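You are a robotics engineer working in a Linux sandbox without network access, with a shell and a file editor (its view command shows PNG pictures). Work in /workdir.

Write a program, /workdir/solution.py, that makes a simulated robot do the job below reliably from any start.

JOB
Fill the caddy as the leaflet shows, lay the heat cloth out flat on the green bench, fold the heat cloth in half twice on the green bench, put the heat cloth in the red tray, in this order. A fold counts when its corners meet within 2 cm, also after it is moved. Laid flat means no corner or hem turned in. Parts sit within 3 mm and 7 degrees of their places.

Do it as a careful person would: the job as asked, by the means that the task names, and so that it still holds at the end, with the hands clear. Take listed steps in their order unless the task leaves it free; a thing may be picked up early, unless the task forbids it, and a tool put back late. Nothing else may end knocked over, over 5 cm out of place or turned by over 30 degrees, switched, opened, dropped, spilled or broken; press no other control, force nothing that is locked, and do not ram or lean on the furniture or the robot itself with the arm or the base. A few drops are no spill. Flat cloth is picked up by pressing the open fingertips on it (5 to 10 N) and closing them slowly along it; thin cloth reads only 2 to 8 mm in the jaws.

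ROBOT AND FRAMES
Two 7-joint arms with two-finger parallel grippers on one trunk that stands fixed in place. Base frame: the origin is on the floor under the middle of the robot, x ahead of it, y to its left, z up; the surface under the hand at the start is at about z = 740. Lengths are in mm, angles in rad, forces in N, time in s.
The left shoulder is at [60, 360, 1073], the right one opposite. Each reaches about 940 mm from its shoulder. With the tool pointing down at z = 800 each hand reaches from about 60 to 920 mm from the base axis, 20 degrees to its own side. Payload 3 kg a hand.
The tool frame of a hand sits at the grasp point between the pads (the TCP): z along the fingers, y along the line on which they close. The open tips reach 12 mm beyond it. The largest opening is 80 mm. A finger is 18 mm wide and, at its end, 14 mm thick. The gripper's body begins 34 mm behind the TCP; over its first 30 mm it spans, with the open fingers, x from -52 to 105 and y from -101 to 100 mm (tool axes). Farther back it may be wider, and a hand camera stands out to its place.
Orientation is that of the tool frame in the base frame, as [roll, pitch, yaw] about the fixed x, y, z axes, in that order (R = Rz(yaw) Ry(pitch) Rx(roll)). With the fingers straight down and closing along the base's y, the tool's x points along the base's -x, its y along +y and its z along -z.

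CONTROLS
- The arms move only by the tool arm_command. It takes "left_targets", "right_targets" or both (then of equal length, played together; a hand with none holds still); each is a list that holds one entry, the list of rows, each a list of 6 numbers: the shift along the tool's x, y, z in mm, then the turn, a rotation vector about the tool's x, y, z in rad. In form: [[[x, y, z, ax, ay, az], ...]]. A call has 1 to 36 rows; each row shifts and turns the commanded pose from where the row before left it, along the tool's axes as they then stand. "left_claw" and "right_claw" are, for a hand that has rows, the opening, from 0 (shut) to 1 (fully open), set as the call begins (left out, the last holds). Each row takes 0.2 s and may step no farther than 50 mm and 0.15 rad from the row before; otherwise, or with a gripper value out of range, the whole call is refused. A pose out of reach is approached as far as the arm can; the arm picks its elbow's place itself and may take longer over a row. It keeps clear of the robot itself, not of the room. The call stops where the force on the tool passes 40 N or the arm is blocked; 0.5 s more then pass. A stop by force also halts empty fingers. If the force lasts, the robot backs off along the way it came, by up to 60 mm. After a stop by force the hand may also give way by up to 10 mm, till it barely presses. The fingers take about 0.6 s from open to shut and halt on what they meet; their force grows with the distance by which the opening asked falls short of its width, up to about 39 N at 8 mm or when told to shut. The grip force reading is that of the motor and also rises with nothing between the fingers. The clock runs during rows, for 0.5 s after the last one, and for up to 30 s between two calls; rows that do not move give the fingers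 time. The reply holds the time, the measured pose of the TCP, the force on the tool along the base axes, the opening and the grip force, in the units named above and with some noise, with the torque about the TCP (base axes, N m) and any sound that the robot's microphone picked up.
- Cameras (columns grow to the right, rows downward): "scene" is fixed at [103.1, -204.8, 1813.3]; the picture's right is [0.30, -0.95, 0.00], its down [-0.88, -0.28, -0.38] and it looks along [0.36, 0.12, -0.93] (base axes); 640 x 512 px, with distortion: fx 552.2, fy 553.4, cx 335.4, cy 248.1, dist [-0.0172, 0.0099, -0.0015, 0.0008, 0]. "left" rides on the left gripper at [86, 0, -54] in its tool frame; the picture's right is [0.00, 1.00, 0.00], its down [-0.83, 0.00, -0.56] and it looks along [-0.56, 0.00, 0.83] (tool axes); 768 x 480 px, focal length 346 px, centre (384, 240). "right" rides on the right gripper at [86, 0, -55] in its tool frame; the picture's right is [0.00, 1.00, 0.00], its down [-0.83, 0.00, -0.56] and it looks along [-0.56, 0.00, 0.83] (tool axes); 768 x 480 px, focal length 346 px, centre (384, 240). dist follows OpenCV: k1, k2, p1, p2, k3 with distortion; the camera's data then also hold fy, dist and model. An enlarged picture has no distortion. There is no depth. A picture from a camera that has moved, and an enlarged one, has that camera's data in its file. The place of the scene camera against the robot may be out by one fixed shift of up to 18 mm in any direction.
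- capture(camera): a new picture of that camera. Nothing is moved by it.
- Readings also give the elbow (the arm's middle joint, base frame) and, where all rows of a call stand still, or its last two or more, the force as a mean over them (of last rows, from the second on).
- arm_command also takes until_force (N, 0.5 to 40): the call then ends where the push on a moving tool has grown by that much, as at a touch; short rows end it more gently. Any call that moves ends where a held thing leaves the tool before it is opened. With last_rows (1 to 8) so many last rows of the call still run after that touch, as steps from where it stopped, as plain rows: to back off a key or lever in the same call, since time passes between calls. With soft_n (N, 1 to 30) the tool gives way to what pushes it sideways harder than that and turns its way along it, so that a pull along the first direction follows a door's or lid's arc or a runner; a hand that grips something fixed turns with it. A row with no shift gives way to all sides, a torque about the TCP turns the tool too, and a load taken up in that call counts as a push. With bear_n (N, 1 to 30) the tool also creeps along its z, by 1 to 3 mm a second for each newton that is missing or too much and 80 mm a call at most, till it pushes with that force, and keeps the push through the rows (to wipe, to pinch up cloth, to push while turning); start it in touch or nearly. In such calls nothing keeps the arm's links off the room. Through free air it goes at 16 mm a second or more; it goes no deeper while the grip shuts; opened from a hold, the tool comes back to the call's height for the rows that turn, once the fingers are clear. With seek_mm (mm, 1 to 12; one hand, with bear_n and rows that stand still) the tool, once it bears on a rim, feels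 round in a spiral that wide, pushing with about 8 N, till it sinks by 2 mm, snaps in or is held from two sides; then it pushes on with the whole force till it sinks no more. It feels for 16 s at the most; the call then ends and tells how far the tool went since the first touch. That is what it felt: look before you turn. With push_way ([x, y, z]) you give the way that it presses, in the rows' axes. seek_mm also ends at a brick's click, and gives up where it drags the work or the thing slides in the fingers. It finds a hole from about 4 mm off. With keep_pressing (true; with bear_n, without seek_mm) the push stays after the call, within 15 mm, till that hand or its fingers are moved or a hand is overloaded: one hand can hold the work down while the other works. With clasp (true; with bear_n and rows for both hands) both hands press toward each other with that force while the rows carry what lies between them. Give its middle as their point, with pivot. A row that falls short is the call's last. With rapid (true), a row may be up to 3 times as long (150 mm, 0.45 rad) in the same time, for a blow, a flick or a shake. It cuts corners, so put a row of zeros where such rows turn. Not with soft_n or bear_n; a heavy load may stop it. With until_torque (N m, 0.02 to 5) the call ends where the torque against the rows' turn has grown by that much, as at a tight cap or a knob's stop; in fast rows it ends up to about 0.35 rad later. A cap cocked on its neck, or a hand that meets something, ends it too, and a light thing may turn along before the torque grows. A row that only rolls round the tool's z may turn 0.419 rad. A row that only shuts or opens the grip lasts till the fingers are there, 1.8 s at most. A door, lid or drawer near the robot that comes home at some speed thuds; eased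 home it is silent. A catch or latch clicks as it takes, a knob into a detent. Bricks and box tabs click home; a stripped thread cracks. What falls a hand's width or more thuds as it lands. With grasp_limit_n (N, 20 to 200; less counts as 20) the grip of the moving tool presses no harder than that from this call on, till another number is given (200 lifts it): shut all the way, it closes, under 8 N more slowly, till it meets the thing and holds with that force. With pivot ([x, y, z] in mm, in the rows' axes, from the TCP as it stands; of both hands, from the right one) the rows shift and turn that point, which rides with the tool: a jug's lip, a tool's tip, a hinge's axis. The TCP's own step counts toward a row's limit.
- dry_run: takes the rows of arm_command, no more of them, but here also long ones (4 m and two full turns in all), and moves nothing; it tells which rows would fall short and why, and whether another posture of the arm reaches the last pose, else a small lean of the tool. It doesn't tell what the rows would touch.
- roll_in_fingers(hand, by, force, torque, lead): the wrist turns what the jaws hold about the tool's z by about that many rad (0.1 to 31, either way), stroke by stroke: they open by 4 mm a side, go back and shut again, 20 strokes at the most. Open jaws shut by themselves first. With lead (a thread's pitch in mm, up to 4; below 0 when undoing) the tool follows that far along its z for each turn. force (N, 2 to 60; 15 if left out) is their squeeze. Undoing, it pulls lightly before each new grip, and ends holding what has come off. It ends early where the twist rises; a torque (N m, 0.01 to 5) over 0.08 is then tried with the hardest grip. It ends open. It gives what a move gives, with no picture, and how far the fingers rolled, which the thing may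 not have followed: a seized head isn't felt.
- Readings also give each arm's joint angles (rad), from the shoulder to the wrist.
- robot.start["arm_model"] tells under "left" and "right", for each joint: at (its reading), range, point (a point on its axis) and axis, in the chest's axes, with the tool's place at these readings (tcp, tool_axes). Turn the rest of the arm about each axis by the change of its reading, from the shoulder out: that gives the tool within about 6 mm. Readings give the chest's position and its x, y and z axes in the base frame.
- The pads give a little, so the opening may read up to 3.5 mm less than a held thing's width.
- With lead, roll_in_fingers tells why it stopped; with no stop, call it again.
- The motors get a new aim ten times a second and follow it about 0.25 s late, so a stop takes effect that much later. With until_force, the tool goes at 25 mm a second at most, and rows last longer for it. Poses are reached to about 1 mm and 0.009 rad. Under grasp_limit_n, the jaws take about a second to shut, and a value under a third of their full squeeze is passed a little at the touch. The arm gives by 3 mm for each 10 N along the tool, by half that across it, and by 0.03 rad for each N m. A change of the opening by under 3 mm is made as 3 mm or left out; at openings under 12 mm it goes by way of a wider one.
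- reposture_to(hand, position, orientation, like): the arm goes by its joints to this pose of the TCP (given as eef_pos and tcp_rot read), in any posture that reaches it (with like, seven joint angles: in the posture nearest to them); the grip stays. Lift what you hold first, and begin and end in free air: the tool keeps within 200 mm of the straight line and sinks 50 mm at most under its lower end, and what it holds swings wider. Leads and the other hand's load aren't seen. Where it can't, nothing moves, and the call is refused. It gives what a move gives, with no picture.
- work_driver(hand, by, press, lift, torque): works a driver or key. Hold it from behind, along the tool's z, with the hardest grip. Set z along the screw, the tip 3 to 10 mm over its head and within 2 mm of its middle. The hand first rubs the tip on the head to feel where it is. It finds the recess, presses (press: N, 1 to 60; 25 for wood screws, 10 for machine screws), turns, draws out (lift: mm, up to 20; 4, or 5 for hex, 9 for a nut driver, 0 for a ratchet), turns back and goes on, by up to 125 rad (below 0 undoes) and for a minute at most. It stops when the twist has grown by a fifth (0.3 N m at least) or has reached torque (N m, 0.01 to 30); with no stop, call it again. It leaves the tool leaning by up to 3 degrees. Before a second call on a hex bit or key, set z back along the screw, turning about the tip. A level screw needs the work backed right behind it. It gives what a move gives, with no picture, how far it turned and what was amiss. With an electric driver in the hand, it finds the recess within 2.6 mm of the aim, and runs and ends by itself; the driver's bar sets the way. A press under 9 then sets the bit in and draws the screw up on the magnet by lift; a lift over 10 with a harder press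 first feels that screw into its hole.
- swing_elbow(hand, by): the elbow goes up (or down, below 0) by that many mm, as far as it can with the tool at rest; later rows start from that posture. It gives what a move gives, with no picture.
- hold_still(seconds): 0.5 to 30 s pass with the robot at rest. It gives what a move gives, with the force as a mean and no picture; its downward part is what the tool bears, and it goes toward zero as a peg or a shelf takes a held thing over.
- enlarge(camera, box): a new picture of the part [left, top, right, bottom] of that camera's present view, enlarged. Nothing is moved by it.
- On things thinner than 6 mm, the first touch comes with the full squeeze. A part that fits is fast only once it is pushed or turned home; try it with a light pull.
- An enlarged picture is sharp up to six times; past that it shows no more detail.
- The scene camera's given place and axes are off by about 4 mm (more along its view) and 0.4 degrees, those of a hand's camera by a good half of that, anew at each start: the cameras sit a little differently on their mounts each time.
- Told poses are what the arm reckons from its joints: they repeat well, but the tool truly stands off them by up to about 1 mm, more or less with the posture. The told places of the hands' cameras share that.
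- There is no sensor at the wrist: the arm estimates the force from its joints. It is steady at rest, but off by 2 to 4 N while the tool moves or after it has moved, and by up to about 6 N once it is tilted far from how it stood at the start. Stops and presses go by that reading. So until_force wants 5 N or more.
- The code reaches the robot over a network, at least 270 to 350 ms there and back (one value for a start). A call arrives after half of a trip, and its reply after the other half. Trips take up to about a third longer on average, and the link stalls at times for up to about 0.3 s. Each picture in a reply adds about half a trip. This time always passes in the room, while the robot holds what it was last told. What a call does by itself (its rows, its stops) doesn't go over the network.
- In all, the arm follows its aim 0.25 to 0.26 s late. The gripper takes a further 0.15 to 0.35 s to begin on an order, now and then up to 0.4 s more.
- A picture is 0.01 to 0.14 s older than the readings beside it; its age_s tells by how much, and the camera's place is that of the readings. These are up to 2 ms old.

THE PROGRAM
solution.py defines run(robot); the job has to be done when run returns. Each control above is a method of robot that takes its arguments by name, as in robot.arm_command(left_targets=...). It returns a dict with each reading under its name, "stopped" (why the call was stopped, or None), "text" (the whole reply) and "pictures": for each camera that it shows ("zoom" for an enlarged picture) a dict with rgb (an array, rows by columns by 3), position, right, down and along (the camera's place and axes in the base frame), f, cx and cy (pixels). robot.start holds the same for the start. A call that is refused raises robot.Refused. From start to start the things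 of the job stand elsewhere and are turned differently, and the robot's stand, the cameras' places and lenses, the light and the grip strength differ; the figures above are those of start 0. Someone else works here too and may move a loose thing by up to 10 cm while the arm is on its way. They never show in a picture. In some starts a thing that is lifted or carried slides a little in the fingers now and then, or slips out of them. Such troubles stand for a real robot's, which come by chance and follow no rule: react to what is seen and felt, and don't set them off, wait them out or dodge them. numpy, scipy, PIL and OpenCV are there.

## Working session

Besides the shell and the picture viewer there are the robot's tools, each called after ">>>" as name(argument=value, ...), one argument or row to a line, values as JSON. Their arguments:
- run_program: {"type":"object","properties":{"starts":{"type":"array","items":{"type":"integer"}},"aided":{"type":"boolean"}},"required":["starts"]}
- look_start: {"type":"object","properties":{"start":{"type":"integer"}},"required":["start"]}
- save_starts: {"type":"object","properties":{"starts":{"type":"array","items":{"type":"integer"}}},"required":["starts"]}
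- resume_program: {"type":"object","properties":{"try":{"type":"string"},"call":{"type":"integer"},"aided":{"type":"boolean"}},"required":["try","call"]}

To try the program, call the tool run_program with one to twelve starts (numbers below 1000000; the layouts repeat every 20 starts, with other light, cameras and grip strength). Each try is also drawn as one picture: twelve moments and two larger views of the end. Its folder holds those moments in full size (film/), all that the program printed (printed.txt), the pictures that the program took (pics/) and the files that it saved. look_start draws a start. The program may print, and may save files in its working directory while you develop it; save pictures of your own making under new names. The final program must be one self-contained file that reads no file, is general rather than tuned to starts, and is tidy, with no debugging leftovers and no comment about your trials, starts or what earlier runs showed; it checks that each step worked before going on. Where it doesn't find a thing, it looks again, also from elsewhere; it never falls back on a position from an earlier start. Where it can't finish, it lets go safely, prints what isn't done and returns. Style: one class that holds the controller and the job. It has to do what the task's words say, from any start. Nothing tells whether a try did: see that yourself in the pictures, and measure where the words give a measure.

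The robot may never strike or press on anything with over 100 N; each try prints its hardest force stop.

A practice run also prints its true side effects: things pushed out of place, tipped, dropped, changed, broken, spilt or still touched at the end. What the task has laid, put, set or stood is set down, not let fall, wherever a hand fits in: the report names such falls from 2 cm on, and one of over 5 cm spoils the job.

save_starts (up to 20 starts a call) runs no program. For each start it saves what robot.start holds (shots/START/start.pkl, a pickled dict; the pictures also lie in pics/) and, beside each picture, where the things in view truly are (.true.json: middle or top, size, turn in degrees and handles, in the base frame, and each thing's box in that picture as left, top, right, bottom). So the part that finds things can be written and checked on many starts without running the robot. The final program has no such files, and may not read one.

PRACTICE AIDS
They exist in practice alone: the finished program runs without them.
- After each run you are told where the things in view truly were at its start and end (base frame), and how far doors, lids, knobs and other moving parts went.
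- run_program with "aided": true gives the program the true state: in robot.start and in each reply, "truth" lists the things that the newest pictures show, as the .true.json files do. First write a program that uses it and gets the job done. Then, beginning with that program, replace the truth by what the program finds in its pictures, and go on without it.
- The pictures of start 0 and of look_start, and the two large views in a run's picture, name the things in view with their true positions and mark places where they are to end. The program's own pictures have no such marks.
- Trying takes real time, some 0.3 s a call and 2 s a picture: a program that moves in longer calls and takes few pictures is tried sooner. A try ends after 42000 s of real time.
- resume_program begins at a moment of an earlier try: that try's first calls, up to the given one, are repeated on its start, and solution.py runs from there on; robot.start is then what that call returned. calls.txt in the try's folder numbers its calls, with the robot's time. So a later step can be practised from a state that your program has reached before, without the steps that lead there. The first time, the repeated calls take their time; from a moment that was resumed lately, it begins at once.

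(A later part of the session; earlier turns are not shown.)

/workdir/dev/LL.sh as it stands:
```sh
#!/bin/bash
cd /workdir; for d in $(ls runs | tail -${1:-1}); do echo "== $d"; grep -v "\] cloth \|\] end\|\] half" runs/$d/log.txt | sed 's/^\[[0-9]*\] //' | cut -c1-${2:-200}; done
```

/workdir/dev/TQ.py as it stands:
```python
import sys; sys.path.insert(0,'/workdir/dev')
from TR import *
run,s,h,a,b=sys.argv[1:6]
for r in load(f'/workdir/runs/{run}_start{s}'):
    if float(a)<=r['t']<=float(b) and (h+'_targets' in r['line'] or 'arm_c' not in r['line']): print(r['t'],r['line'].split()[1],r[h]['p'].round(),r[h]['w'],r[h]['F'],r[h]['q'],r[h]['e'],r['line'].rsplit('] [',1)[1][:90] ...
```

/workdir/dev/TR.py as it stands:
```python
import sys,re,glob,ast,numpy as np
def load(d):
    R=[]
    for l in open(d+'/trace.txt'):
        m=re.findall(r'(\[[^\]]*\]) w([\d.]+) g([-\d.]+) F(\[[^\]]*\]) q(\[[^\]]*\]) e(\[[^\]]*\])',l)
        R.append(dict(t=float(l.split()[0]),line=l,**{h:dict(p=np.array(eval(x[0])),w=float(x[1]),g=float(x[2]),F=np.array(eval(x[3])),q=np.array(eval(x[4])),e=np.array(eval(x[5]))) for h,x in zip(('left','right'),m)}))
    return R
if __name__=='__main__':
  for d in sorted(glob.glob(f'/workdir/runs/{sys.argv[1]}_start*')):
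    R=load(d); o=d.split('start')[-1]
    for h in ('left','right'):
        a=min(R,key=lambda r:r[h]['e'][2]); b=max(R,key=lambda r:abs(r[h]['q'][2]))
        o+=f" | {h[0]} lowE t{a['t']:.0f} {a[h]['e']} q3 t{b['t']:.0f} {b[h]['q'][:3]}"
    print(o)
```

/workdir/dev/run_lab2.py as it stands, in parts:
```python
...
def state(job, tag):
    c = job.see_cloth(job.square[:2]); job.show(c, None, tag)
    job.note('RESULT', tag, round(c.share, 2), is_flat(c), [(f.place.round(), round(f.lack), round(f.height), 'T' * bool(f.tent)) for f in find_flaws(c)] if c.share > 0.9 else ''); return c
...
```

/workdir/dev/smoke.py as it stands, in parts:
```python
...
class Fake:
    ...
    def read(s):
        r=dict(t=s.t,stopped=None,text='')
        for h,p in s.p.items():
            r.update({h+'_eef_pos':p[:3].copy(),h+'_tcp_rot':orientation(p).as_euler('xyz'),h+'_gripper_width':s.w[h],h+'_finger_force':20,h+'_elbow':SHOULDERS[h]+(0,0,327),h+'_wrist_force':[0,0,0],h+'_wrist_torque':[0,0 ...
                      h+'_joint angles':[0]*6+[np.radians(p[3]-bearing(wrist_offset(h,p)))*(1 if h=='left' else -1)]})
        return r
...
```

```bash
cd /workdir && python dev/TQ.py 160 404 right 500 590 | cut -c1-150; echo; python dev/TQ.py 160 406 right 480 560 | cut -c1-150;  echo; python dev/TQ.py 160 403 left 630 680 | cut -c1-150
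```

```text
501.5 arm_c [ 648. -326.  900.] 14.1 [-2  1 -2] [ 0.6  0.4 -0.5  2.1  0.3  0.7 -1.7] [ 242 -290 1335] ]
505.2 arm_c [ 399. -480. 1078.] 79.4 [-1  1  0] [ 0.2 -0.7 -0.5  2.6 -0.4  1.2 -0.4] [ -72 -437 1362] ]
536.7 arm_c [ 640. -173.  881.] 41.4 [-2  0 -2] [ 0.5  0.6 -0.3  1.6  0.3  1.3  0.2] [ 291 -257 1280] ]
539.6 arm_c [ 640. -173.  773.] 41.4 [-1  2 -1] [ 0.5  0.8 -0.2  1.6  0.3  1.1  0.1] [ 325 -246 1227] ]
542.4 arm_c [ 640. -173.  757.] 41.4 [-4 -1  6] [ 0.5  0.9 -0.2  1.6  0.3  1.1  0.1] [ 329 -244 1218] ]
543.9 arm_c [ 640. -173.  756.] 41.4 [-5 -1 11] [ 0.5  0.9 -0.2  1.6  0.3  1.1  0.1] [ 328 -244 1218] ]
546.7 arm_c [ 640. -173.  756.] 16.7 [-2  1  9] [ 0.5  0.9 -0.2  1.6  0.3  1.1  0.1] [ 328 -244 1219] ]
548.4 arm_c [ 640. -174.  757.] 17.1 [0 1 0] [ 0.5  0.9 -0.2  1.6  0.3  1.1  0.1] [ 328 -245 1219] ]
550.3 arm_c [ 638. -174.  757.] 4.2 [-1  1  2] [ 0.5  0.9 -0.2  1.6  0.3  1.1  0.1] [ 328 -245 1220] ]
556.5 arm_c [ 639. -173.  757.] 12.5 [-1  1  2] [ 0.5  0.9 -0.2  1.6  0.3  1.1  0.1] [ 328 -245 1220] ]
558.8 hold_ [ 639. -173.  757.] 12.5 [-1  1  2] [ 0.5  0.9 -0.2  1.6  0.3  1.1  0.1] [ 328 -245 1220] ]
561.1 arm_c [ 639. -174.  757.] 5.7 [-2  1  2] [ 0.5  0.9 -0.2  1.6  0.3  1.1  0.1] [ 328 -245 1220] ]
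563.5 hold_ [ 639. -174.  757.] 5.7 [-1  1  2] [ 0.5  0.9 -0.2  1.6  0.3  1.1  0.1] [ 328 -245 1220] ]
568.3 arm_c [ 500. -169. 1019.] 5.7 [ 0 -2 -1] [ 0.7 -0.3 -0.2  2.6 -0.5  0.5  0.9] [  69 -378 1399] ]
572.7 arm_c [ 260.  -65. 1016.] 4.9 [-1 -1 -2] [ 1.4 -0.8 -0.6  3.  -0.4  0.6 -0.4] [  81 -546 1341] ]
578.6 arm_c [261. -66. 783.] 4.9 [-1 -1  0] [ 2.9 -0.8 -1.9  2.9  0.9 -0.6 -1.8] [ 322 -356 1268] ]
580.4 arm_c [262. -67. 783.] 4.9 [-1 -1  0] [ 2.9 -0.8 -1.9  2.9  0.9 -0.6 -1.8] [ 322 -357 1268] 'right hand out of reach, approached as far as the a
581.5 swing [262. -67. 783.] 4.9 [-2 -1  0] [ 2.9 -0.8 -1.9  2.9  0.9 -0.6 -1.8] [ 322 -357 1268] 'right hand out of reach, approached as far as the a
584.3 arm_c [388. -67. 768.] 4.9 [-2 -1  0] [ 2.8 -0.8 -2.1  2.4  1.6 -0.4 -2.7] [ 333 -366 1253] 'stopped in row 11 (right hand): the held thing left
586.7 arm_c [495. -68. 769.] 4.6 [-2  1 -2] [ 2.9 -1.1 -2.1  1.9  2.2 -0.6 -3.6] [ 367 -378 1183] 'right hand out of reach, approached as far as the a
587.8 swing [494. -68. 769.] 4.6 [-2  0 -1] [ 2.9 -1.1 -2.1  1.9  2.2 -0.6 -3.6] [ 367 -378 1184] 'right hand out of reach, approached as far as the a
588.8 arm_c [497. -68. 769.] 4.6 [-2  0 -1] [ 2.8 -1.1 -2.1  1.8  2.2 -0.6 -3.6] [ 367 -379 1182] 'right hand out of reach, approached as far as the a
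589.9 swing [497. -68. 769.] 4.6 [-2  0 -1] [ 2.8 -1.1 -2.1  1.8  2.2 -0.6 -3.6] [ 367 -379 1182] 'right hand out of reach, approached as far as the a

488.0 arm_c [599. -86. 881.] 42.0 [0 0 2] [ 0.5  0.6 -0.   1.7  0.2  1.2  0.3] [ 282 -252 1287] ]
491.0 arm_c [600. -87. 773.] 42.0 [0 2 2] [ 0.5  0.8 -0.   1.6  0.2  1.1  0.2] [ 315 -237 1235] ]
493.8 arm_c [600. -86. 756.] 42.0 [-1 -1  9] [ 0.5  0.8 -0.   1.6  0.2  1.1  0.2] [ 321 -235 1225] ]
495.2 arm_c [601. -86. 757.] 42.0 [-1 -2  7] [ 0.5  0.8 -0.   1.6  0.2  1.1  0.2] [ 321 -235 1224] ]
497.6 arm_c [601. -86. 757.] 15.8 [ 1 -2  6] [ 0.5  0.8 -0.   1.6  0.2  1.   0.2] [ 321 -235 1225] ]
500.0 arm_c [600. -86. 758.] 18.6 [ 1 -1  1] [ 0.4  0.8 -0.   1.6  0.2  1.1  0.2] [ 321 -235 1224] ]
501.6 arm_c [600. -86. 758.] 3.4 [ 1 -2  1] [ 0.4  0.8 -0.   1.6  0.2  1.1  0.2] [ 321 -235 1224] ]
503.9 arm_c [600. -86. 758.] 12.2 [ 1 -2  1] [ 0.4  0.8 -0.   1.6  0.2  1.1  0.2] [ 321 -235 1224] ]
506.2 hold_ [600. -86. 758.] 12.2 [ 1 -2  1] [ 0.4  0.8 -0.   1.6  0.2  1.1  0.2] [ 321 -235 1224] ]
507.9 arm_c [600. -86. 758.] 3.4 [ 1 -2  1] [ 0.4  0.8 -0.   1.6  0.2  1.1  0.2] [ 321 -235 1224] 'stopped in row 3 (right hand): the held thing left 
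510.2 hold_ [600. -86. 758.] 5.5 [ 1 -1  1] [ 0.4  0.8 -0.   1.6  0.2  1.1  0.2] [ 321 -235 1224] ]
515.0 arm_c [ 460.  -98. 1019.] 5.5 [ 1 -1  0] [ 0.6 -0.3  0.   2.6 -0.4  0.5  0.9] [  57 -359 1400] ]
519.3 arm_c [ 218.  -16. 1016.] 5.1 [ 0 -1  0] [ 1.4 -0.7 -0.4  2.9 -0.1  0.5 -0.4] [  76 -495 1370] ]
525.3 arm_c [218. -16. 782.] 5.1 [ 1 -2  1] [ 1.8  0.3 -0.5  2.6  2.2  0.3 -2.4] [  57 -184 1348] ]
533.4 arm_c [628. -95. 778.] 4.6 [ 0 -1  1] [ 1.2  0.9 -0.8  2.   1.6  0.7 -1.8] [ 224 -126 1231] ]
536.2 arm_c [ 607. -200.  779.] 4.6 [ 1 -1  1] [ 1.2  0.8 -0.8  2.1  1.7  0.5 -1.5] [ 215 -131 1247] 'stopped in row 11 (right hand): the held thing l
537.6 arm_c [ 598. -228.  778.] 4.6 [0 0 0] [ 1.2  0.8 -0.8  2.2  1.8  0.4 -1.4] [ 216 -134 1250] ]
541.0 arm_c [ 604. -234.  759.] 4.6 [ 0 -1  3] [ 1.   1.  -0.9  1.8  1.   1.3 -0. ] [ 280 -153 1198] ]
543.1 arm_c [ 604. -234.  759.] 17.5 [ 1 -1  1] [ 1.   1.  -0.9  1.8  1.   1.3 -0. ] [ 280 -153 1198] ]
544.6 arm_c [ 604. -233.  773.] 17.7 [0 0 0] [ 1.   1.  -0.9  1.8  1.   1.3 -0. ] [ 276 -154 1207] ]
546.6 arm_c [ 604. -233.  900.] 17.7 [0 0 0] [ 1.1  0.8 -1.1  1.9  0.9  1.4  0.1] [ 238 -170 1271] ]
549.1 swing [ 604. -234.  901.] 17.7 [ 1 -2  0] [ 0.5  0.4 -0.3  1.9  0.4  1.2  0.4] [ 256 -291 1325] 'right hand out of reach, approached as far as t
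552.7 arm_c [ 400. -447. 1079.] 80.0 [ 1 -1  1] [ 0.3 -0.7 -0.5  2.6 -0.3  1.2 -0.3] [ -75 -444 1358] ]

631.7 arm_c [ 399.  330. 1081.] 80.0 [2 0 1] [ 0.5 -0.7 -0.4  2.7 -0.3  1.2 -0.4] [ -58  454 1363] ]
636.9 arm_c [515. -51. 880.] 42.0 [1 1 2] [ 0.9  0.4 -0.2  2.   0.4  0.7 -1.5] [ 199  203 1323] ]
638.1 swing [514. -51. 880.] 42.0 [2 1 2] [ 0.9  0.4 -0.2  2.   0.4  0.7 -1.5] [ 199  203 1323] 'right hand out of reach, approached as far as the arm
640.7 arm_c [514. -52. 769.] 42.0 [0 0 1] [ 0.9  0.7 -0.2  2.   0.5  0.5 -1.6] [ 236  165 1267] ]
643.3 arm_c [515. -51. 757.] 41.8 [-2  1 13] [ 0.9  0.7 -0.1  2.   0.5  0.5 -1.6] [ 240  162 1260] ]
644.8 arm_c [515. -51. 757.] 41.8 [-2 -2  8] [ 0.9  0.7 -0.1  2.   0.5  0.5 -1.6] [ 240  162 1261] ]
647.2 arm_c [516. -51. 758.] 17.4 [ 2 -1  7] [ 0.9  0.7 -0.1  2.   0.5  0.5 -1.6] [ 240  163 1261] ]
648.9 arm_c [514. -50. 759.] 17.0 [ 1 -1  3] [ 0.9  0.7 -0.1  2.   0.5  0.5 -1.6] [ 239  163 1262] ]
651.1 arm_c [516. -52. 760.] 2.4 [ 6 -5  2] [ 0.9  0.7 -0.1  2.   0.5  0.5 -1.6] [ 239  163 1262] ]
653.0 arm_c [514. -52. 860.] 2.4 [ 8 -8  0] [ 0.9  0.5 -0.2  2.   0.4  0.6 -1.5] [ 207  197 1315] ]
657.1 arm_c [ 530.  -25. 1118.] 2.4 [ 2 -5  2] [ 1.   0.1 -0.4  1.9  0.2  1.1 -1. ] [ 142  287 1380] ]
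658.9 arm_c [ 528.  -25. 1118.] 2.4 [ 1 -5  2] [ 1.   0.1 -0.4  1.9  0.2  1.1 -1.1] [ 141  288 1381] "stopped in row 5 (right hand): the force on the 
662.7 arm_c [ 226.  -29. 1106.] 2.4 [0 0 4] [ 1.2 -0.5 -0.   2.5  0.1  0.9 -0.5] [  31  437 1389] ]
664.5 arm_c [ 224.  -29. 1066.] 2.4 [ 0 -3  2] [ 1.2 -0.4 -0.   2.6  0.1  0.9 -0.5] [  37  417 1394] ]
667.0 arm_c [ 370.  -29. 1022.] 2.4 [0 0 0] [ 1.1 -0.1 -0.2  2.4  0.1  0.8 -0.7] [  91  336 1397] ]
672.4 arm_c [579. -29. 824.] 2.4 [0 0 0] [ 2.9 -1.  -2.1  1.8 -1.   0.8 -0.4] [ 360  374 1200] 'left hand out of reach, approached as far as the arm c
673.5 swing [579. -29. 824.] 2.4 [0 0 0] [ 2.9 -1.  -2.1  1.8 -1.   0.8 -0.4] [ 360  374 1200] 'left hand out of reach, approached as far as the arm c
675.1 swing [579. -28. 824.] 2.4 [-1  0  0] [ 2.9 -1.  -2.1  1.8 -1.   0.8 -0.4] [ 360  374 1200] 'right hand out of reach, approached as far as the a
676.5 arm_c [644. -28. 767.] 2.4 [0 0 3] [ 2.9 -1.4 -2.   1.5 -1.3  1.  -0.4] [ 385  376 1094] ]
677.8 arm_c [654. -26. 758.] 2.4 [0 0 3] [ 2.9 -1.5 -1.9  1.5 -1.4  1.1 -0.5] [ 386  375 1075] ]
```

```bash
cd /workdir && for d in runs/15[2568]_start* runs/160_start*; do s=${d##*start}; python - $d <<'E'
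import sys,re
d=sys.argv[1]; L=open(d+'/log.txt').read().split('\n'); o=None; H=''
for l in L:
    if 'FOLDED 330' in l: H=re.findall(r'(\[\d+, \d+\])\)$',l)
    if 'quarter to' in l:
        if o: print(o)
        o=f"{d[5:8]}/{d[-3:]} {'N' if int(d[-3:])%20 in (0,3,7,10,13,15) else 'W'} H{H[0] if H else ''} "; first=True; done=False
    elif o and not done:
        if ' stack ' in l and first: o+=re.sub(r' +',' ',l.split(' ',4)[4]); first=False
        if ' soft ' in l: o+=' s'+'/'.join(l.split()[2:])+' '
        if 'FOLDED 165' in l: o+=' Q'+(re.findall(r'(\d+)\]\)$',l) or ['?'])[0]
        if 'ragged' in l and 'Q' in o: o+=' r%.0f'%float(l.split()[-2])
        if 'ATTEMPT' in l or 'kinds' in l: done=True
if o: print(o)
E
done | sort -k2,2 -s | cut -c1-190
```

```text
152/300 N H[5, 6]  s4.8/11.6  s4.9/7.0 [-1 0 3 -7] [-4 0 -1 4] [0 2 3 6] 12 11 5.4 Q12 Q12 r27 Q10 r38
152/303 N H[4, 9]  s5.1/5.8 [-11 0 3 -10] [ 4 0 -13 -2] [0 0 3 6] 23 22 4.3 Q23 Q24 r32 Q31 r38
152/307 N H[9, 13] 
152/307 N H[9, 13]  s5.7/4.4 [-4 0 2 -9] [-1 0 -8 0] [ 0 6 7 18] 19 13 5.0 Q19 Q19 r34 Q17 r42
152/310 N H[4, 8]  s5.9/6.7 [-3 0 -2 -7] [ 5 0 8 15] [ 6 7 8 12] 18 17 5.6 Q18
152/313 N H[7, 13]  s5.2/4.3 [-6 0 -1 -6] [11 0 0 5] [ 0 5 10 14] 16 13 4.4 Q16 Q17 r29 Q18 r38
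155/320 N H[6, 7]  s5.1/7.4 [ -6 0 -3 -13] [-5 0 -5 7] [ 0 2 3 11] 18 17 3.9 Q19 r19 Q20 r18 Q18 r13
155/323 N H[6, 9]  s4.8/9.8 [-20 0 1 -20] [16 0 -3 7] [0 0 7 7] 29 28 4.2 Q28 Q28 r26
155/327 N H[11, 28]  s6.1/4.3 [ 5 0 -11 -2] [ -4 0 -24 -7] [ 3 4 3 16] 26 26 4.9 Q27 Q26 r15 Q26 r15 Q26 r15
155/330 N H[10, 15]  s5.0/3.2 [ -6 0 -11 -15] [3 0 7 7] [ 0 2 4 15] 21 17 5.0 Q22 r15 Q17 r15
156/333 N H[9, 10]  s4.9/4.4 [ -7 0 7 -11] [ 1 0 -10 2] [0 1 5 7] 21 21 4.0
156/335 N H[3, 4]  s3.4/44.4  s5.3/8.4 [ -44 0 -189 -303] [-69 0 27 42] [-737 -732 -740 -740] 306 306 5.1
156/340 N H[14, 30]  s5.4/3.7 [18 0 5 9] [-5 0 -6 6] [ 0 1 2 19] 24 19 4.0 Q49
158/350 N H[6, 12]  s5.6/6.6 [10 0 7 0] [ -5 0 -11 0] [ 0 3 13 11] 16 13 4.0 Q16 Q17 r17 Q17 r14
158/355 N H[9, 13]  s5.4/6.0 [ -5 0 5 -15] [ 4 0 1 17] [0 1 4 0] 26 26 4.1 Q27 r29
158/360 N H[5, 8]  s5.7/5.0 [ 1 0 2 -11] [-8 0 -3 7] [ 0 1 6 14] 24 19 4.6 Q22 Q21 r21
158/363 N H[2, 13]  s5.7/4.7 [-28 0 19 13] [ 14 0 -14 -13] [ 8 10 0 10] 55 54 4.3 Q54
158/370 N H[5, 7]  s5.1/5.9 [-17 0 5 -9] [ 9 0 -9 1] [3 3 6 6] 28 28 4.1 Q29 r28
158/373 N H[7, 10]  s5.5/4.1 
160/403 N H[6, 8]  s5.4/7.0 [ 0 0 1 -11] [-7 0 -8 12] [0 1 1 2] 23 23 4.4 Q22 r24
160/403 N H[2, 19]  s5.4/5.8 [-3 0 4 -7] [ 1 0 -16 -5] [ 0 1 10 18] 22 19 4.4 Q20 Q20 r23
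160/407 N H[7, 16]  s5.6/5.1 [-17 0 10 -5] [ 11 0 -14 -5] [ 0 14 13 14] 39 37 5.0 Q38 Q46 r45
160/410 N H[3, 6]  s5.7/5.6 [-1 0 6 -5] [ -3 0 -11 -4] [ 0 10 6 7] 13 13 4.9 Q13 r19
160/410 N H[4, 23]  s6.1/6.7 [-2 0 7 -6] [ 0 0 -13 7] [0 2 0 0] 25 25 4.9 Q26 r27
160/413 N H[4, 6]  s5.6/4.6 [-5 0 12 -4] [ 1 0 -14 -3] [0 1 5 9] 23 23 4.9 Q24 Q22 r22
152/301 W H[3, 6]  s5.3/6.6 [1 0 3 0] [0 0 1 4] [0 2 3 6] 8 5 4.6 Q8 Q9 r104 Q7 r49
152/302 W H[12, 13]  s5.0/5.0 [-2 0 7 5] [ 2 0 -10 -8] [ 0 2 4 18] 22 15 4.5 Q22 Q21 r101 Q20 r48
152/306 W H[6, 8]  s5.6/4.8 [1 0 3 0] [ 4 0 -1 3] [0 2 3 4] 6 5 4.5 Q5 r105 Q7 r47
152/309 W H[9, 13]  s5.7/4.0 [-1 0 10 2] [ 6 0 -9 -9] [ 0 4 5 19] 25 18 4.9 Q24
155/321 W H[3, 9]  s5.3/5.0 [-5 0 8 1] [ 0 0 -10 -5] [ 0 6 9 19] 21 16 4.8 Q20 Q17 r19 Q13 r18
155/322 W H[6, 11]  s4.8/10.7  s5.7/2.8 [-1 0 5 -4] [ 2 0 -12 -8] [ 0 1 11 18] 21 15 5.4 Q21 Q19 r18 Q20 r20
155/324 W H[9, 12]  s5.6/4.8 [-1 0 2 0] [5 0 0 4] [0 1 2 7] 7 6 4.8 Q9 r12 Q7 r11
155/325 W H[12, 17]  s5.8/2.8 [ 3 0 8 -1] [ 5 0 -7 0] [ 0 2 3 19] 20 13 4.8 Q20 Q19 r21
155/325 W H[10, 24]  s5.8/4.7 [ 0 0 -7 -3] [ 1 0 -17 -4] [ 0 2 3 18] 20 19 4.4 Q20 Q22 r19 Q20 r16
155/326 W H[5, 7]  s5.0/9.3 [1 0 7 4] [ 4 0 -2 1] [0 2 3 3] 9 9 5.0 Q9 r11 Q11 r14
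155/328 W H[8, 10]  s5.3/5.4 [ 4 0 1 -1] [2 0 2 6] [0 2 3 4] 7 6 4.4 Q7 r10 Q8 r10 Q6 r9
155/329 W H[4, 5]  s5.0/11.0  s5.8/3.5 [-1 0 3 -1] [ 4 0 -5 -2] [2 2 2 5] 10 10 5.1 Q10 r15 Q11 r14
155/331 W H[5, 7]  s5.9/3.9 [ 8 0 12 -4] [ -2 0 -11 8] [0 1 2 3] 25 25 4.3 Q25 r25
156/332 W H[8, 9]  s5.5/5.0 [-31 0 2 -14] [23 0 2 10] [0 0 2 1] 39 39 4.2
156/334 W H[3, 13]  s5.4/4.0 [ 5 0 2 -3] [-1 0 1 4] [0 2 9 8] 12 9 4.8
156/336 W H[7, 15]  s5.5/5.0 [-9 0 3 -3] [ 9 0 -4 -1] [ 0 17 14 25] 28 18 4.2
156/339 W H[4, 14]  s5.5/7.2 
156/341 W H[7, 27]  s3.3/22.9  s5.2/0.8 [-19 0 33 29] [15 0 9 27] [0 0 0 0] 53 53 5.2 Q56
158/342 W H[6, 10]  s5.6/5.4 [9 0 5 3] [-3 0 2 4] [0 1 2 3] 10 10 4.2 Q10 r12 Q9 r5
158/349 W H[4, 7]  s5.8/7.0 [7 0 9 8] [-8 0 -8 -5] [ 0 2 10 11] 14 12 4.9 Q14 Q15 r16 Q17 r19
158/359 W H[10, 11]  s5.8/4.4 [-8 0 1 0] [ 8 0 -5 -3] [ 1 9 8 17] 21 16 5.0 Q23 Q23 r18 Q22 r19
160/401 W H[4, 6]  s5.5/4.5 [-3 0 5 -1] [ 2 0 -5 -2] [0 1 7 9] 13 11 4.6 Q13 r13
160/401 W H[17, 37]  s5.5/6.9 [13 0 22 15] [16 0 9 9] [ 0 2 3 20] 25 24 4.4 Q24 Q25 r21
160/404 W H[7, 10]  s5.7/4.9 
160/405 W H[4, 4]  s5.3/5.1 [5 0 8 6] [-2 0 -5 -2] [0 3 4 5] 9 9 4.6 Q8 r9
160/406 W H[6, 7]  s5.5/6.7 [2 0 4 1] [1 0 2 6] [0 2 3 3] 6 6 4.6 Q6 r9
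160/406 W H[6, 6]  s5.5/6.8 [ 6 0 -3 -6] [-4 0 2 5] [ 1 2 10 11] 18 15 4.4 Q18 r17
160/408 W H[5, 6]  s5.6/5.4 [2 0 4 1] [ 0 0 -2 2] [0 1 3 5] 5 5 4.6 Q5 r10
160/412 W H[12, 13]  s5.3/5.6 [-1 0 -1 -4] [2 0 1 2] [ 0 1 3 19] 19 4 4.5 Q19 Q19 r17
```

```bash
cd /workdir && cat dev/run_draws.py | head -60; for s in 350 355 360 363 370 373 342 349 359; do echo == $s; grep -E "stack|hang|stage|soft" runs/158_start$s/log.txt | sed 's/  */ /g' | cut -c1-150 | head -12; done
```

```text
LIMIT = 1100
_see = Job.see_cloth
def _limited(self, place):
    if self.readings['t'] > LIMIT + getattr(self, 'grace', 0): raise Unfinished('dev time limit')
    return _see(self, place)
Job.see_cloth = _limited
_fs = Job.fold_and_stow
def _graced(self, cloth):
    self.grace = 500; r = _fs(self, cloth); self.grace = 0; return r
Job.fold_and_stow = _graced
def body(job):
    try:
        job.fill_caddy(); save_state(job); job.note('CADDY DONE')
        job.tidy_cloth(); job.note('ALL DONE')
    finally: job.clear_hands()
def run(robot): guarded(Job(Spy(robot)), body)
START = int(os.getcwd().split('start')[-1]) if 'start' in os.getcwd() else 0
_lf = Job.lay_folded
def hang(self, tag):
    X = _c4(self); I, B, A = self.inner, self.lower, {0, 1, 2, 3}
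    if X is None:
        self.robot.capture(camera='right'); X = [np.array(t['own_corners']) for t in self.robot.last_truth if 'own_corners' in t][0]
    order = [list(s)[0] for s in ((A - I) & B, I & B, I - B, A - I - B)]
    p = self.pose('right'); a = 90 if len(self.qplan.lay) > 14 else 0; X = X[order] - p[:3] - orientation(p).apply(FINGERTIP)
    self.note('hang', tag, (X[:, :2] @ heading(a)).round(), (X[:, :2] @ heading(a + 2 * self.qplan.twist)).round(), X[:, 2].round(), self.width('right'))
def lay_folded(self, paths, legs):
    if len(paths) > 1: return _lf(self, paths, legs)
    P = paths['right']; n = legs[2][0]
    def go(a, b, step, rest): return _lf(self, {'right': P[a:b]}, [(b - a, step, rest)])
    if not (go(0, 2, 16, 0) and go(2, 3, 25, 6)): return False
    hang(self, 'top')
    if not go(3, 3 + n, 12, 2): return False
    hang(self, 'low')
    if START in ROCK:
        p = P[2 + n]; tip = p[:3] + orientation(p).apply(FINGERTIP)
        self.lead({'right': np.array([pose_with(FINGERTIP, tip, p + (0, 0, 0, 0, d, 0)) for d in (-22, 20, -15, 12, -7, 0)])}, 12, 4); hang(self, 'rocked')
    if not go(3 + n, 7 + n, 15, 0): return False
    hang(self, 'straight')
    if not go(7 + n, 15 + n, 15, 0): return False
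    self.stack(1)
    return go(15 + n, 20 + n, 4, 3)
Job.lay_folded = lay_folded
ROCK = (363, 355, 370, 373)
== 350
[1111] soft 5.6 6.6
[1122] hang top [31. 11. -0. -1.] [ -1. -10. -6. 11.] [-210. -215. -211. -216.] 4.8
[1133] hang low [ 21. -19. -27. -29.] [-4. 2. -8. 11.] [-209. -217. -213. -215.] 4.4
[1143] hang straight [-206. -201. -199. -200.] [11. 19. 6. 20.] [-27. -23. -14. -16.] 4.0
[1150] stack 1 45 [10 0 7 0] [ -5 0 -11 0] [ 0 3 13 11] 16 13 4.0
[1154] stack 0 45 [ 9 0 6 -1] [ -5 0 -11 0] [ 0 3 13 11] 16 13 4.4
== 355
[672] soft 5.4 6.0
[684] hang top [ 1. -10. -14. -16.] [ 9. 1. -11. 11.] [-220. -216. -222. -214.] 4.8
[695] hang low [-10. -23. -26. -25.] [ 7. -14. -26. 4.] [-219. -216. -222. -215.] 4.4
[701] hang rocked [-19. -30. -34. -35.] [ 6. -16. -26. 1.] [-219. -216. -221. -215.] 4.2
[711] hang straight [-202. -204. -209. -201.] [ 9. 2. 1. 25.] [-24. -23. -20. -24.] 4.2
[718] stack 1 45 [ -5 0 5 -15] [ 4 0 1 17] [0 1 4 0] 26 26 4.1
[722] stack 0 45 [ -4 0 6 -13] [ 5 0 1 18] [0 2 4 0] 27 26 4.6
== 360
[806] soft 5.7 5.0
[818] hang top [19. 21. 8. -9.] [11. 2. -4. 7.] [-216. -217. -218. -213.] 5.7
[828] hang low [ -7. -12. -31. -40.] [ 16. -6. -22. -7.] [-216. -216. -215. -209.] 4.9
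[838] hang straight [-200. -204. -204. -199.] [-6. 1. -3. 14.] [-25. -24. -20. -12.] 4.9
[846] stack 1 45 [ 1 0 2 -11] [-8 0 -3 7] [ 0 1 6 14] 24 19 4.6
[850] stack 0 45 [ 0 0 2 -10] [-8 0 -3 7] [ 0 1 5 14] 22 17 4.9
== 363
[1137] soft 5.7 4.7
[1148] hang top [-18. -29. -26. -39.] [ 21. -0. -10. -0.] [-213. -214. -219. -210.] 5.7
[1158] hang low [-24. -38. -30. -45.] [ 17. -7. -25. -13.] [-213. -214. -218. -208.] 5.1
[1165] hang rocked [-27. -40. -32. -48.] [ 20. -8. -25. -9.] [-213. -213. -218. -207.] 5.1
[1176] hang straight [-184. -199. -206. -202.] [52. 25. 3. 8.] [-18. -16. -25. -16.] 4.6
[1183] stack 1 45 [-28 0 19 13] [ 14 0 -14 -13] [ 8 10 0 10] 55 54 4.3
[1187] stack 0 45 [-27 0 18 12] [ 15 0 -16 -14] [ 8 9 1 10] 55 55 4.6
== 370
[861] soft 5.1 5.9
[872] hang top [26. 22. 15. 11.] [16. 6. -7. 10.] [-212. -216. -215. -209.] 5.1
[883] hang low [ 2. -6. -18. -17.] [ 24. 4. -14. 4.] [-214. -218. -214. -209.] 4.8
[890] hang rocked [ -1. -13. -27. -24.] [ 26. 3. -14. 6.] [-214. -219. -215. -209.] 4.8
[901] hang straight [-193. -203. -202. -195.] [38. 22. 13. 28.] [-24. -24. -21. -20.] 4.8
[909] stack 1 45 [-17 0 5 -9] [ 9 0 -9 1] [3 3 6 6] 28 28 4.1
[913] stack 0 45 [-16 0 5 -8] [11 0 -9 2] [4 3 6 6] 29 28 4.4
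== 373
[598] soft 5.5 4.1
[611] hang top [35. 21. 13. 8.] [ 5. -8. -9. 6.] [-209. -214. -219. -209.] 4.6
== 342
[702] soft 5.6 5.4
[711] hang top [-14. -16. -29. -35.] [ 9. -8. 3. 8.] [-208. -209. -214. -211.] 5.0
[717] hang low [ -7. -11. -23. -29.] [ 7. -8. 5. 8.] [-208. -210. -215. -212.] 5.0
[725] hang straight [-203. -199. -203. -202.] [ 6. 15. 14. 17.] [-27. -26. -25. -24.] 4.5
[731] stack 1 -45 [9 0 5 3] [-3 0 2 4] [0 1 2 3] 10 10 4.2
[735] stack 0 -45 [8 0 5 3] [-4 0 2 4] [0 1 2 3] 10 9 4.8
== 349
[731] soft 5.8 7.0
[740] hang top [ 5. -8. -21. -20.] [14. 3. 4. 8.] [-208. -218. -212. -212.] 5.1
[746] hang low [ 9. -4. -17. -16.] [14. 3. 4. 8.] [-208. -218. -212. -212.] 5.1
[754] hang straight [-198. -198. -200. -200.] [25. 35. 24. 26.] [-27. -25. -17. -16.] 5.1
[760] stack 1 -45 [7 0 9 8] [-8 0 -8 -5] [ 0 2 10 11] 14 12 4.9
[764] stack 0 -45 [6 0 9 7] [-8 0 -8 -6] [ 0 2 10 10] 14 12 5.3
== 359
[1052] soft 5.8 4.4
[1062] hang top [ -7. -33. -34. -48.] [ 10. -10. -13. -3.] [-217. -214. -214. -211.] 5.0
[1067] hang low [ -2. -29. -29. -42.] [ 8. -7. -13. -3.] [-217. -215. -214. -213.] 5.0
[1074] hang straight [-203. -204. -201. -202.] [21. 10. 6. 7.] [-26. -19. -19. -11.] 5.0
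[1081] stack 1 -45 [-8 0 1 0] [ 8 0 -5 -3] [ 1 9 8 17] 21 16 5.0
[1085] stack 0 -45 [-7 0 1 1] [ 9 0 -5 -4] [ 0 9 8 16] 22 16 5.0
```

>>> look_start(
  start=403,
)

```text
t: 0.0
left_eef_pos: [545.0, 327.2, 1023.2]
left_tcp_rot: [3.142, 0.0, -3.14]
left_wrist_force: [0.0, 0.0, 0.0]
left_wrist_torque: [0.0, 0.0, 0.0]
left_gripper_width: 80.0
left_finger_force: 0.0
left_joint angles: [-0.009, -0.126, 0.075, 2.346, 0.012, 0.922, 0.059]
left_elbow: [102.1, 354.2, 1397.0]
right_eef_pos: [480.0, -71.0, 1028.1]
right_tcp_rot: [-3.141, 0.0, -3.142]
right_wrist_force: [0.0, 0.0, 0.0]
right_wrist_torque: [0.0, 0.0, 0.0]
right_gripper_width: 80.0
right_finger_force: 0.0
right_joint angles: [0.524, -0.063, 0.079, 2.26, 0.005, 0.944, 0.599]
right_elbow: [110.9, -323.2, 1394.0]
chest position: [-0.1, 0.2, 1072.8]
chest axes: [[1.0, 0.0004, 0.0], [-0.0004, 1.0, 0.0], [0.0, 0.0, 1.0]]
pictures: runs/161_start403/pics/000_scene.png, runs/161_start403/pics/000_right.png, runs/161_start403/pics/000_left.png
```

View /workdir/runs/160_start403/film.png

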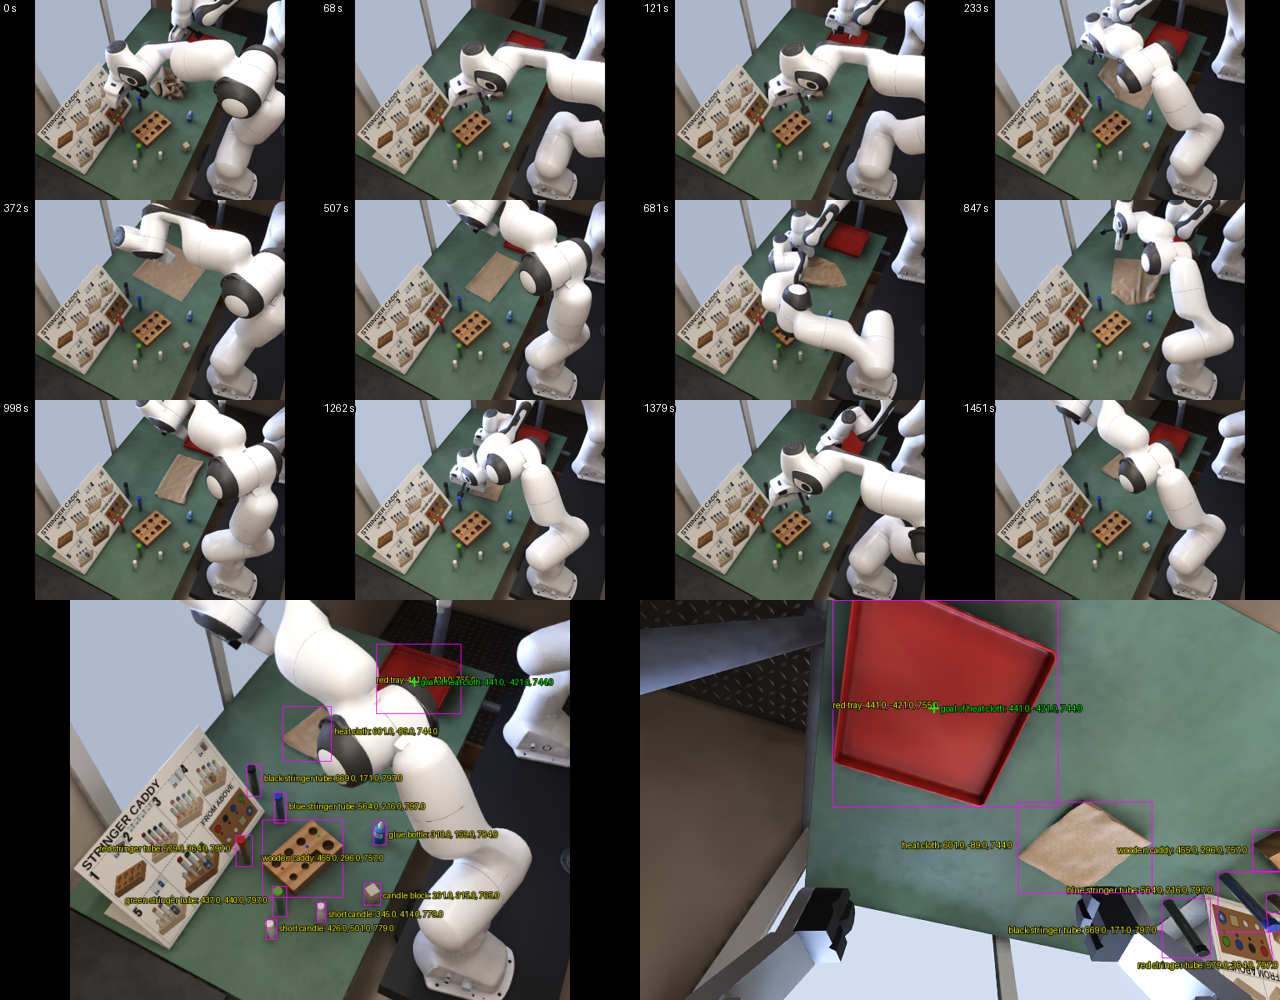

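View /workdir/runs/161_start403/pics/000_scene.png

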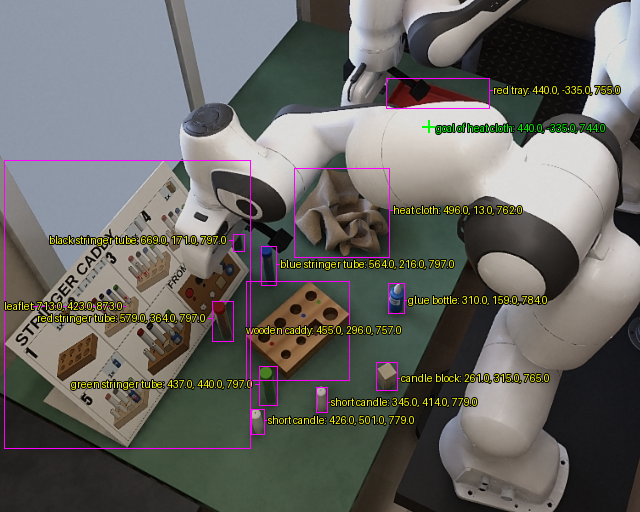

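```bash
cd /workdir; grep -n "def find_bench" -A22 src/10_vision.py; python - <<'E'
import pickle,glob,numpy as np
from types import SimpleNamespace as Record
for r in open('/workdir/dev/layout_runs.txt').read().split():
    s=pickle.load(open(f'/workdir/runs/{r}/state.pkl','rb'))
    print(r,s['bench'].min(0).round(),s['bench'].max(0).round(),'leaf',s['leaflet'].round(),'caddy',s['caddy'].round(),'tray',s['tray_home'])
E
```

```text
492:def find_bench(views):
493-    """The corners of the part of the green bench that the views show."""
494-    cells = grid((150, -800), (1150, 800), 5)
495-    green = opened(blend(views, 'bench', at(cells, BENCH))[0] > 0.6, 4)
496-    top = cells[green & largest(grown(green, 6))].astype(np.float32)
497-    return cv2.boxPoints(cv2.minAreaRect(top)).astype(float)
498-
499-
500-def heap(views, cells, bench):
501-    """The cells that the cloth covers: its colour, over more room than any part takes."""
502-    step = cells[1, 0, 0] - cells[0, 0, 0]
503-    mask = (blend(views, 'cloth', at(cells, BENCH + 10))[0] > 0.5) & (gap(bench, cells) < 0)
504-    return grown(opened(mask, 24 / step), 12 / step)
133_start240 [ 220. -575.] [920. 505.] leaf [674.  74.  10.] caddy [433. 248.  25.] tray [ 437. -486.    0.]
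132_start221 [ 320. -610.] [1015.  555.] leaf [770. 210.   0.] caddy [624. 440. 168.] tray [ 542. -435.    0.]
133_start242 [ 370. -565.] [1065.  655.] leaf [778. 426.  -8.] caddy [597. 365.  86.] tray [ 590. -336.    0.]
133_start243 [ 220. -570.] [925. 655.] leaf [614. 422.   0.] caddy [456. 298. 252.] tray [ 440. -333.    0.]
133_start244 [ 320. -600.] [1015.  560.] leaf [746. 230.  -2.] caddy [452. 180.  84.] tray [ 539. -438.    0.]
123_start205 [ 325. -605.] [1020.  605.] leaf [738. 194.   2.] caddy [532. 165.  81.] tray [ 539. -384.    0.]
132_start226 [ 275. -580.] [965. 605.] leaf [714. 298.  -8.] caddy [448. 233. 273.] tray [ 488. -381.    0.]
133_start247 [ 220. -565.] [915. 560.] leaf [674. 294.   6.] caddy [422. 165. 295.] tray [ 440. -432.    0.]
123_start208 [ 325. -510.] [1020.  710.] leaf [766. 402.   4.] caddy [495. 325. 271.] tray [ 539. -282.    0.]
123_start209 [ 370. -565.] [1065.  655.] leaf [814. 370.   2.] caddy [582. 438. 125.] tray [ 587. -336.    0.]
132_start230 [ 220. -575.] [920. 605.] leaf [610. 366.   2.] caddy [470. 392.  87.] tray [ 437. -384.    0.]
132_start231 [ 270. -565.] [970. 655.] leaf [690. 374.   6.] caddy [477. 292. 237.] tray [ 491. -333.    0.]
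133_start252 [ 265. -570.] [965. 655.] leaf [654. 262.   0.] caddy [469. 298. 349.] tray [ 491. -336.    0.]
132_start233 [ 220. -570.] [1000.  555.] leaf [662. 218.  -4.] caddy [436. 158. 295.] tray [ 440. -435.    0.]
132_start234 [ 325. -610.] [1020.  610.] leaf [762. 326. -10.] caddy [508. 462.  87.] tray None
132_start235 [ 215. -565.] [916. 653.] leaf [674. 338.  -2.] caddy [396. 234. 196.] tray [ 440. -333.    0.]
107_start176 [ 320. -610.] [1015.  605.] leaf [734. 322. -10.] caddy [519. 331. 277.] tray [ 542. -384.    0.]
133_start257 [ 320. -605.] [1015.  605.] leaf [738. 382.  -8.] caddy [511. 123. 174.] tray [ 542. -384.    0.]
133_start258 [ 265. -565.] [960. 660.] leaf [710. 290.   0.] caddy [497. 251. 298.] tray [ 491. -336.    0.]
133_start259 [ 375. -615.] [1075.  610.] leaf [830. 230.   0.] caddy [579. 421.  75.] tray [ 590. -384.    0.]
```

```bash
cd /workdir && for d in runs/156_start* ; do echo == ${d##*start}; grep -E "stack|soft|move \(\[|redraw" $d/log.txt | sed 's/  */ /g; s/; the commanded pose is now the measured one//; s/out of reach, approached as far as the arm can/OOR/' | awk '/soft/{f=1} f' | cut -c1-170 | head -14; done | head -120
```

```text
== 332
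[775] soft 5.5 5.0
[798] move (['stopped in row 4 (right hand): the held thing left the tool'], [('right', ([ 608., -168., 780., 31., -24., 0.]), ([ 602., -192., 778., 25., -23., -0.]))])
[813] stack 1 -45 [-31 0 2 -14] [23 0 2 10] [0 0 2 1] 39 39 4.2
[850] stack 1 -45 [-11 0 -3 -12] [6 0 4 7] [0 1 3 4] 15 14 4.0
[873] move (['right hand OOR: row 2 (row 2: joint 1, 2 at its end (1 is at the shoulder); short by 12.0 mm and 0.0 rad)'], [('right', ([ 217., 9., 1003., 90., -23., -0.])
== 333
[724] soft 4.9 4.4
[737] move (['stopped in row 10 (right hand): the held thing left the tool'], [('right', ([ 756., -603., 997., 22., -4., -79.]), ([ 755., -706., 785., 10., -21., -26.]))]
[759] stack 1 45 [ -7 0 7 -11] [ 1 0 -10 2] [0 1 5 7] 21 21 4.0
[806] stack 1 45 [-106 0 16 -21] [16 0 74 59] [-740 -730 -740 -740] 135 135 3.6
[852] stack 1 45 [-106 0 16 -21] [16 0 74 59] [-740 -730 -740 -740] 135 135 3.6
[898] stack 1 45 [-106 0 16 -21] [16 0 74 59] [-740 -730 -740 -740] 135 135 3.6
[913] stack 0 45 [-106 0 16 -21] [16 0 74 59] [-740 -730 -740 -740] 135 135 3.6
== 334
[738] soft 5.4 4.0
[756] move (['stopped in row 10 (right hand): the held thing left the tool'], [('right', ([378., 11., 766., 90., -23., 0.]), ([ 648., -201., 778., 20., -23., -0.]))])
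[766] stack 1 -45 [ 5 0 2 -3] [-1 0 1 4] [0 2 9 8] 12 9 4.8
[795] move (["right hand OOR: row 4 (row 4: the arm would meet the robot's body; short by 5.0 mm and 0.0 rad)"], [('right', ([301., 12., 767., 90., -23., 0.]), ([ 648., -
[800] move (["right hand OOR: row 1 (row 1: the arm would meet the robot's body; short by 19.0 mm and 0.0 rad)"], [('right', ([301., 12., 767., 90., -23., 0.]), ([301., 1
== 335
[750] soft 3.4 44.4
[757] soft 5.3 8.4
[770] move (['stopped in row 10 (right hand): the held thing left the tool'], [('right', ([ 756., -498., 998., 21., -6., -73.]), ([ 755., -606., 785., 10., -21., -26.]))]
[793] stack 1 45 [ -44 0 -189 -303] [-69 0 27 42] [-737 -732 -740 -740] 306 306 5.1
[826] move (['the right forearm leant on something, up to 16 N', 'stopped in row 6 (right hand): the arm was blocked'], [('right', ([ 756., -558., 772., 6., -22., -15.]),
== 336
[1277] soft 5.5 5.0
[1297] move (['stopped in row 21 (right hand): the held thing left the tool'], [('right', ([536., 14., 772., 90., -23., 0.]), ([ 643., -198., 778., 20., -23., -0.]))])
[1304] stack 1 -45 [-9 0 3 -3] [ 9 0 -4 -1] [ 0 17 14 25] 28 18 4.2
[1342] stack 1 -45 [-6 0 4 1] [ 7 0 -5 -4] [ 0 11 8 19] 23 16 4.0
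[1371] move (["right hand OOR: row 4 (row 4: the arm would meet the robot's body; short by 7.0 mm and 0.0 rad)"], [('right', ([294., 14., 767., 90., -23., -0.]), ([ 643.,
[1375] move (["right hand OOR: row 1 (row 1: the arm would meet the robot's body; short by 19.0 mm and 0.0 rad)"], [('right', ([294., 14., 766., 90., -23., -0.]), ([294.,
== 337
== 338
== 339
[844] soft 5.5 7.2
[863] move (['right hand OOR: row 15 (row 15: joint 1, 6 at its end (1 is at the shoulder); short by 9.0 mm and 0.0 rad)'], [('right', ([501., 10., 766., 90., -34., -0.])
[874] move (['right hand OOR: row 1 (row 1: joint 1, 6, 7 at its end (1 is at the shoulder); short by 42.0 mm and 0.105 rad)'], [('right', ([499., 9., 859., 91., -35., -1
[889] move (['right hand OOR: row 2 (row 2: joint 1, 6, 7 at its end (1 is at the shoulder); short by 23.0 mm and 0.017 rad)'], [('right', ([498., 9., 880., 90., -35., -2
[897] move (['right hand OOR: row 1 (row 1: joint 1, 6, 7 at its end (1 is at the shoulder); short by 23.0 mm and 0.017 rad)'], [('right', ([495., 10., 900., 90., -35., -
[898] move (['right hand OOR: row 1 (row 1: joint 6, 7 at its end (1 is at the shoulder); short by 36.0 mm and 0.0 rad)'], [('right', ([494., 9., 911., 90., -35., -2.]), 
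[1162] move (['stopped in row 4 (left hand): the held thing left the tool'], [('left', ([ 709., 96., 754., -197., 0., 2.]), ([ 710., 96., 758., -197., 1., 2.])), ('right'
== 340
[1239] soft 5.4 3.7
[1250] move (['stopped in row 24 (right hand): the held thing left the tool'], [('right', ([ 705., -541., 1016., 17., -23., 0.]), ([ 725., -585., 1016., 0., -23., 0.]))])
[1278] stack 1 45 [18 0 5 9] [-5 0 -6 6] [ 0 1 2 19] 24 19 4.0
[1324] stack 1 45 [ -6 0 -30 -93] [-48 0 -10 -68] [ 0 0 0 16] 116 115 4.0
[1371] stack 1 45 [ 19 0 -23 -52] [ -47 0 -27 -108] [ 0 0 0 11] 121 120 4.0
[1417] stack 1 45 [43 0 -5 21] [ -28 0 -35 -123] [0 0 0 3] 125 125 4.0
[1432] stack 0 45 [43 0 -5 21] [ -28 0 -35 -123] [0 0 0 3] 125 125 4.0
== 341
[723] soft 3.3 22.9
[730] soft 5.2 0.8
[756] stack 1 -45 [-19 0 33 29] [15 0 9 27] [0 0 0 0] 53 53 5.2
[795] stack 1 -45 [-19 0 34 31] [18 0 7 26] [0 0 0 0] 54 54 5.2
[834] stack 1 -45 [-18 0 35 33] [17 0 6 24] [0 0 0 0] 54 54 5.2
[874] stack 1 -45 [-17 0 34 33] [18 0 5 23] [0 0 0 0] 53 53 5.2
[889] stack 0 -45 [-15 0 37 38] [21 0 2 16] [0 0 0 0] 55 55 5.2
[944] move (['stopped in row 3 (left hand): the held thing left the tool'], [('left', ([ 530., -199., 760., -118., 0., -0.]), ([ 532., -200., 763., -118., -0., 0.]))])
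== 343
== 347
```

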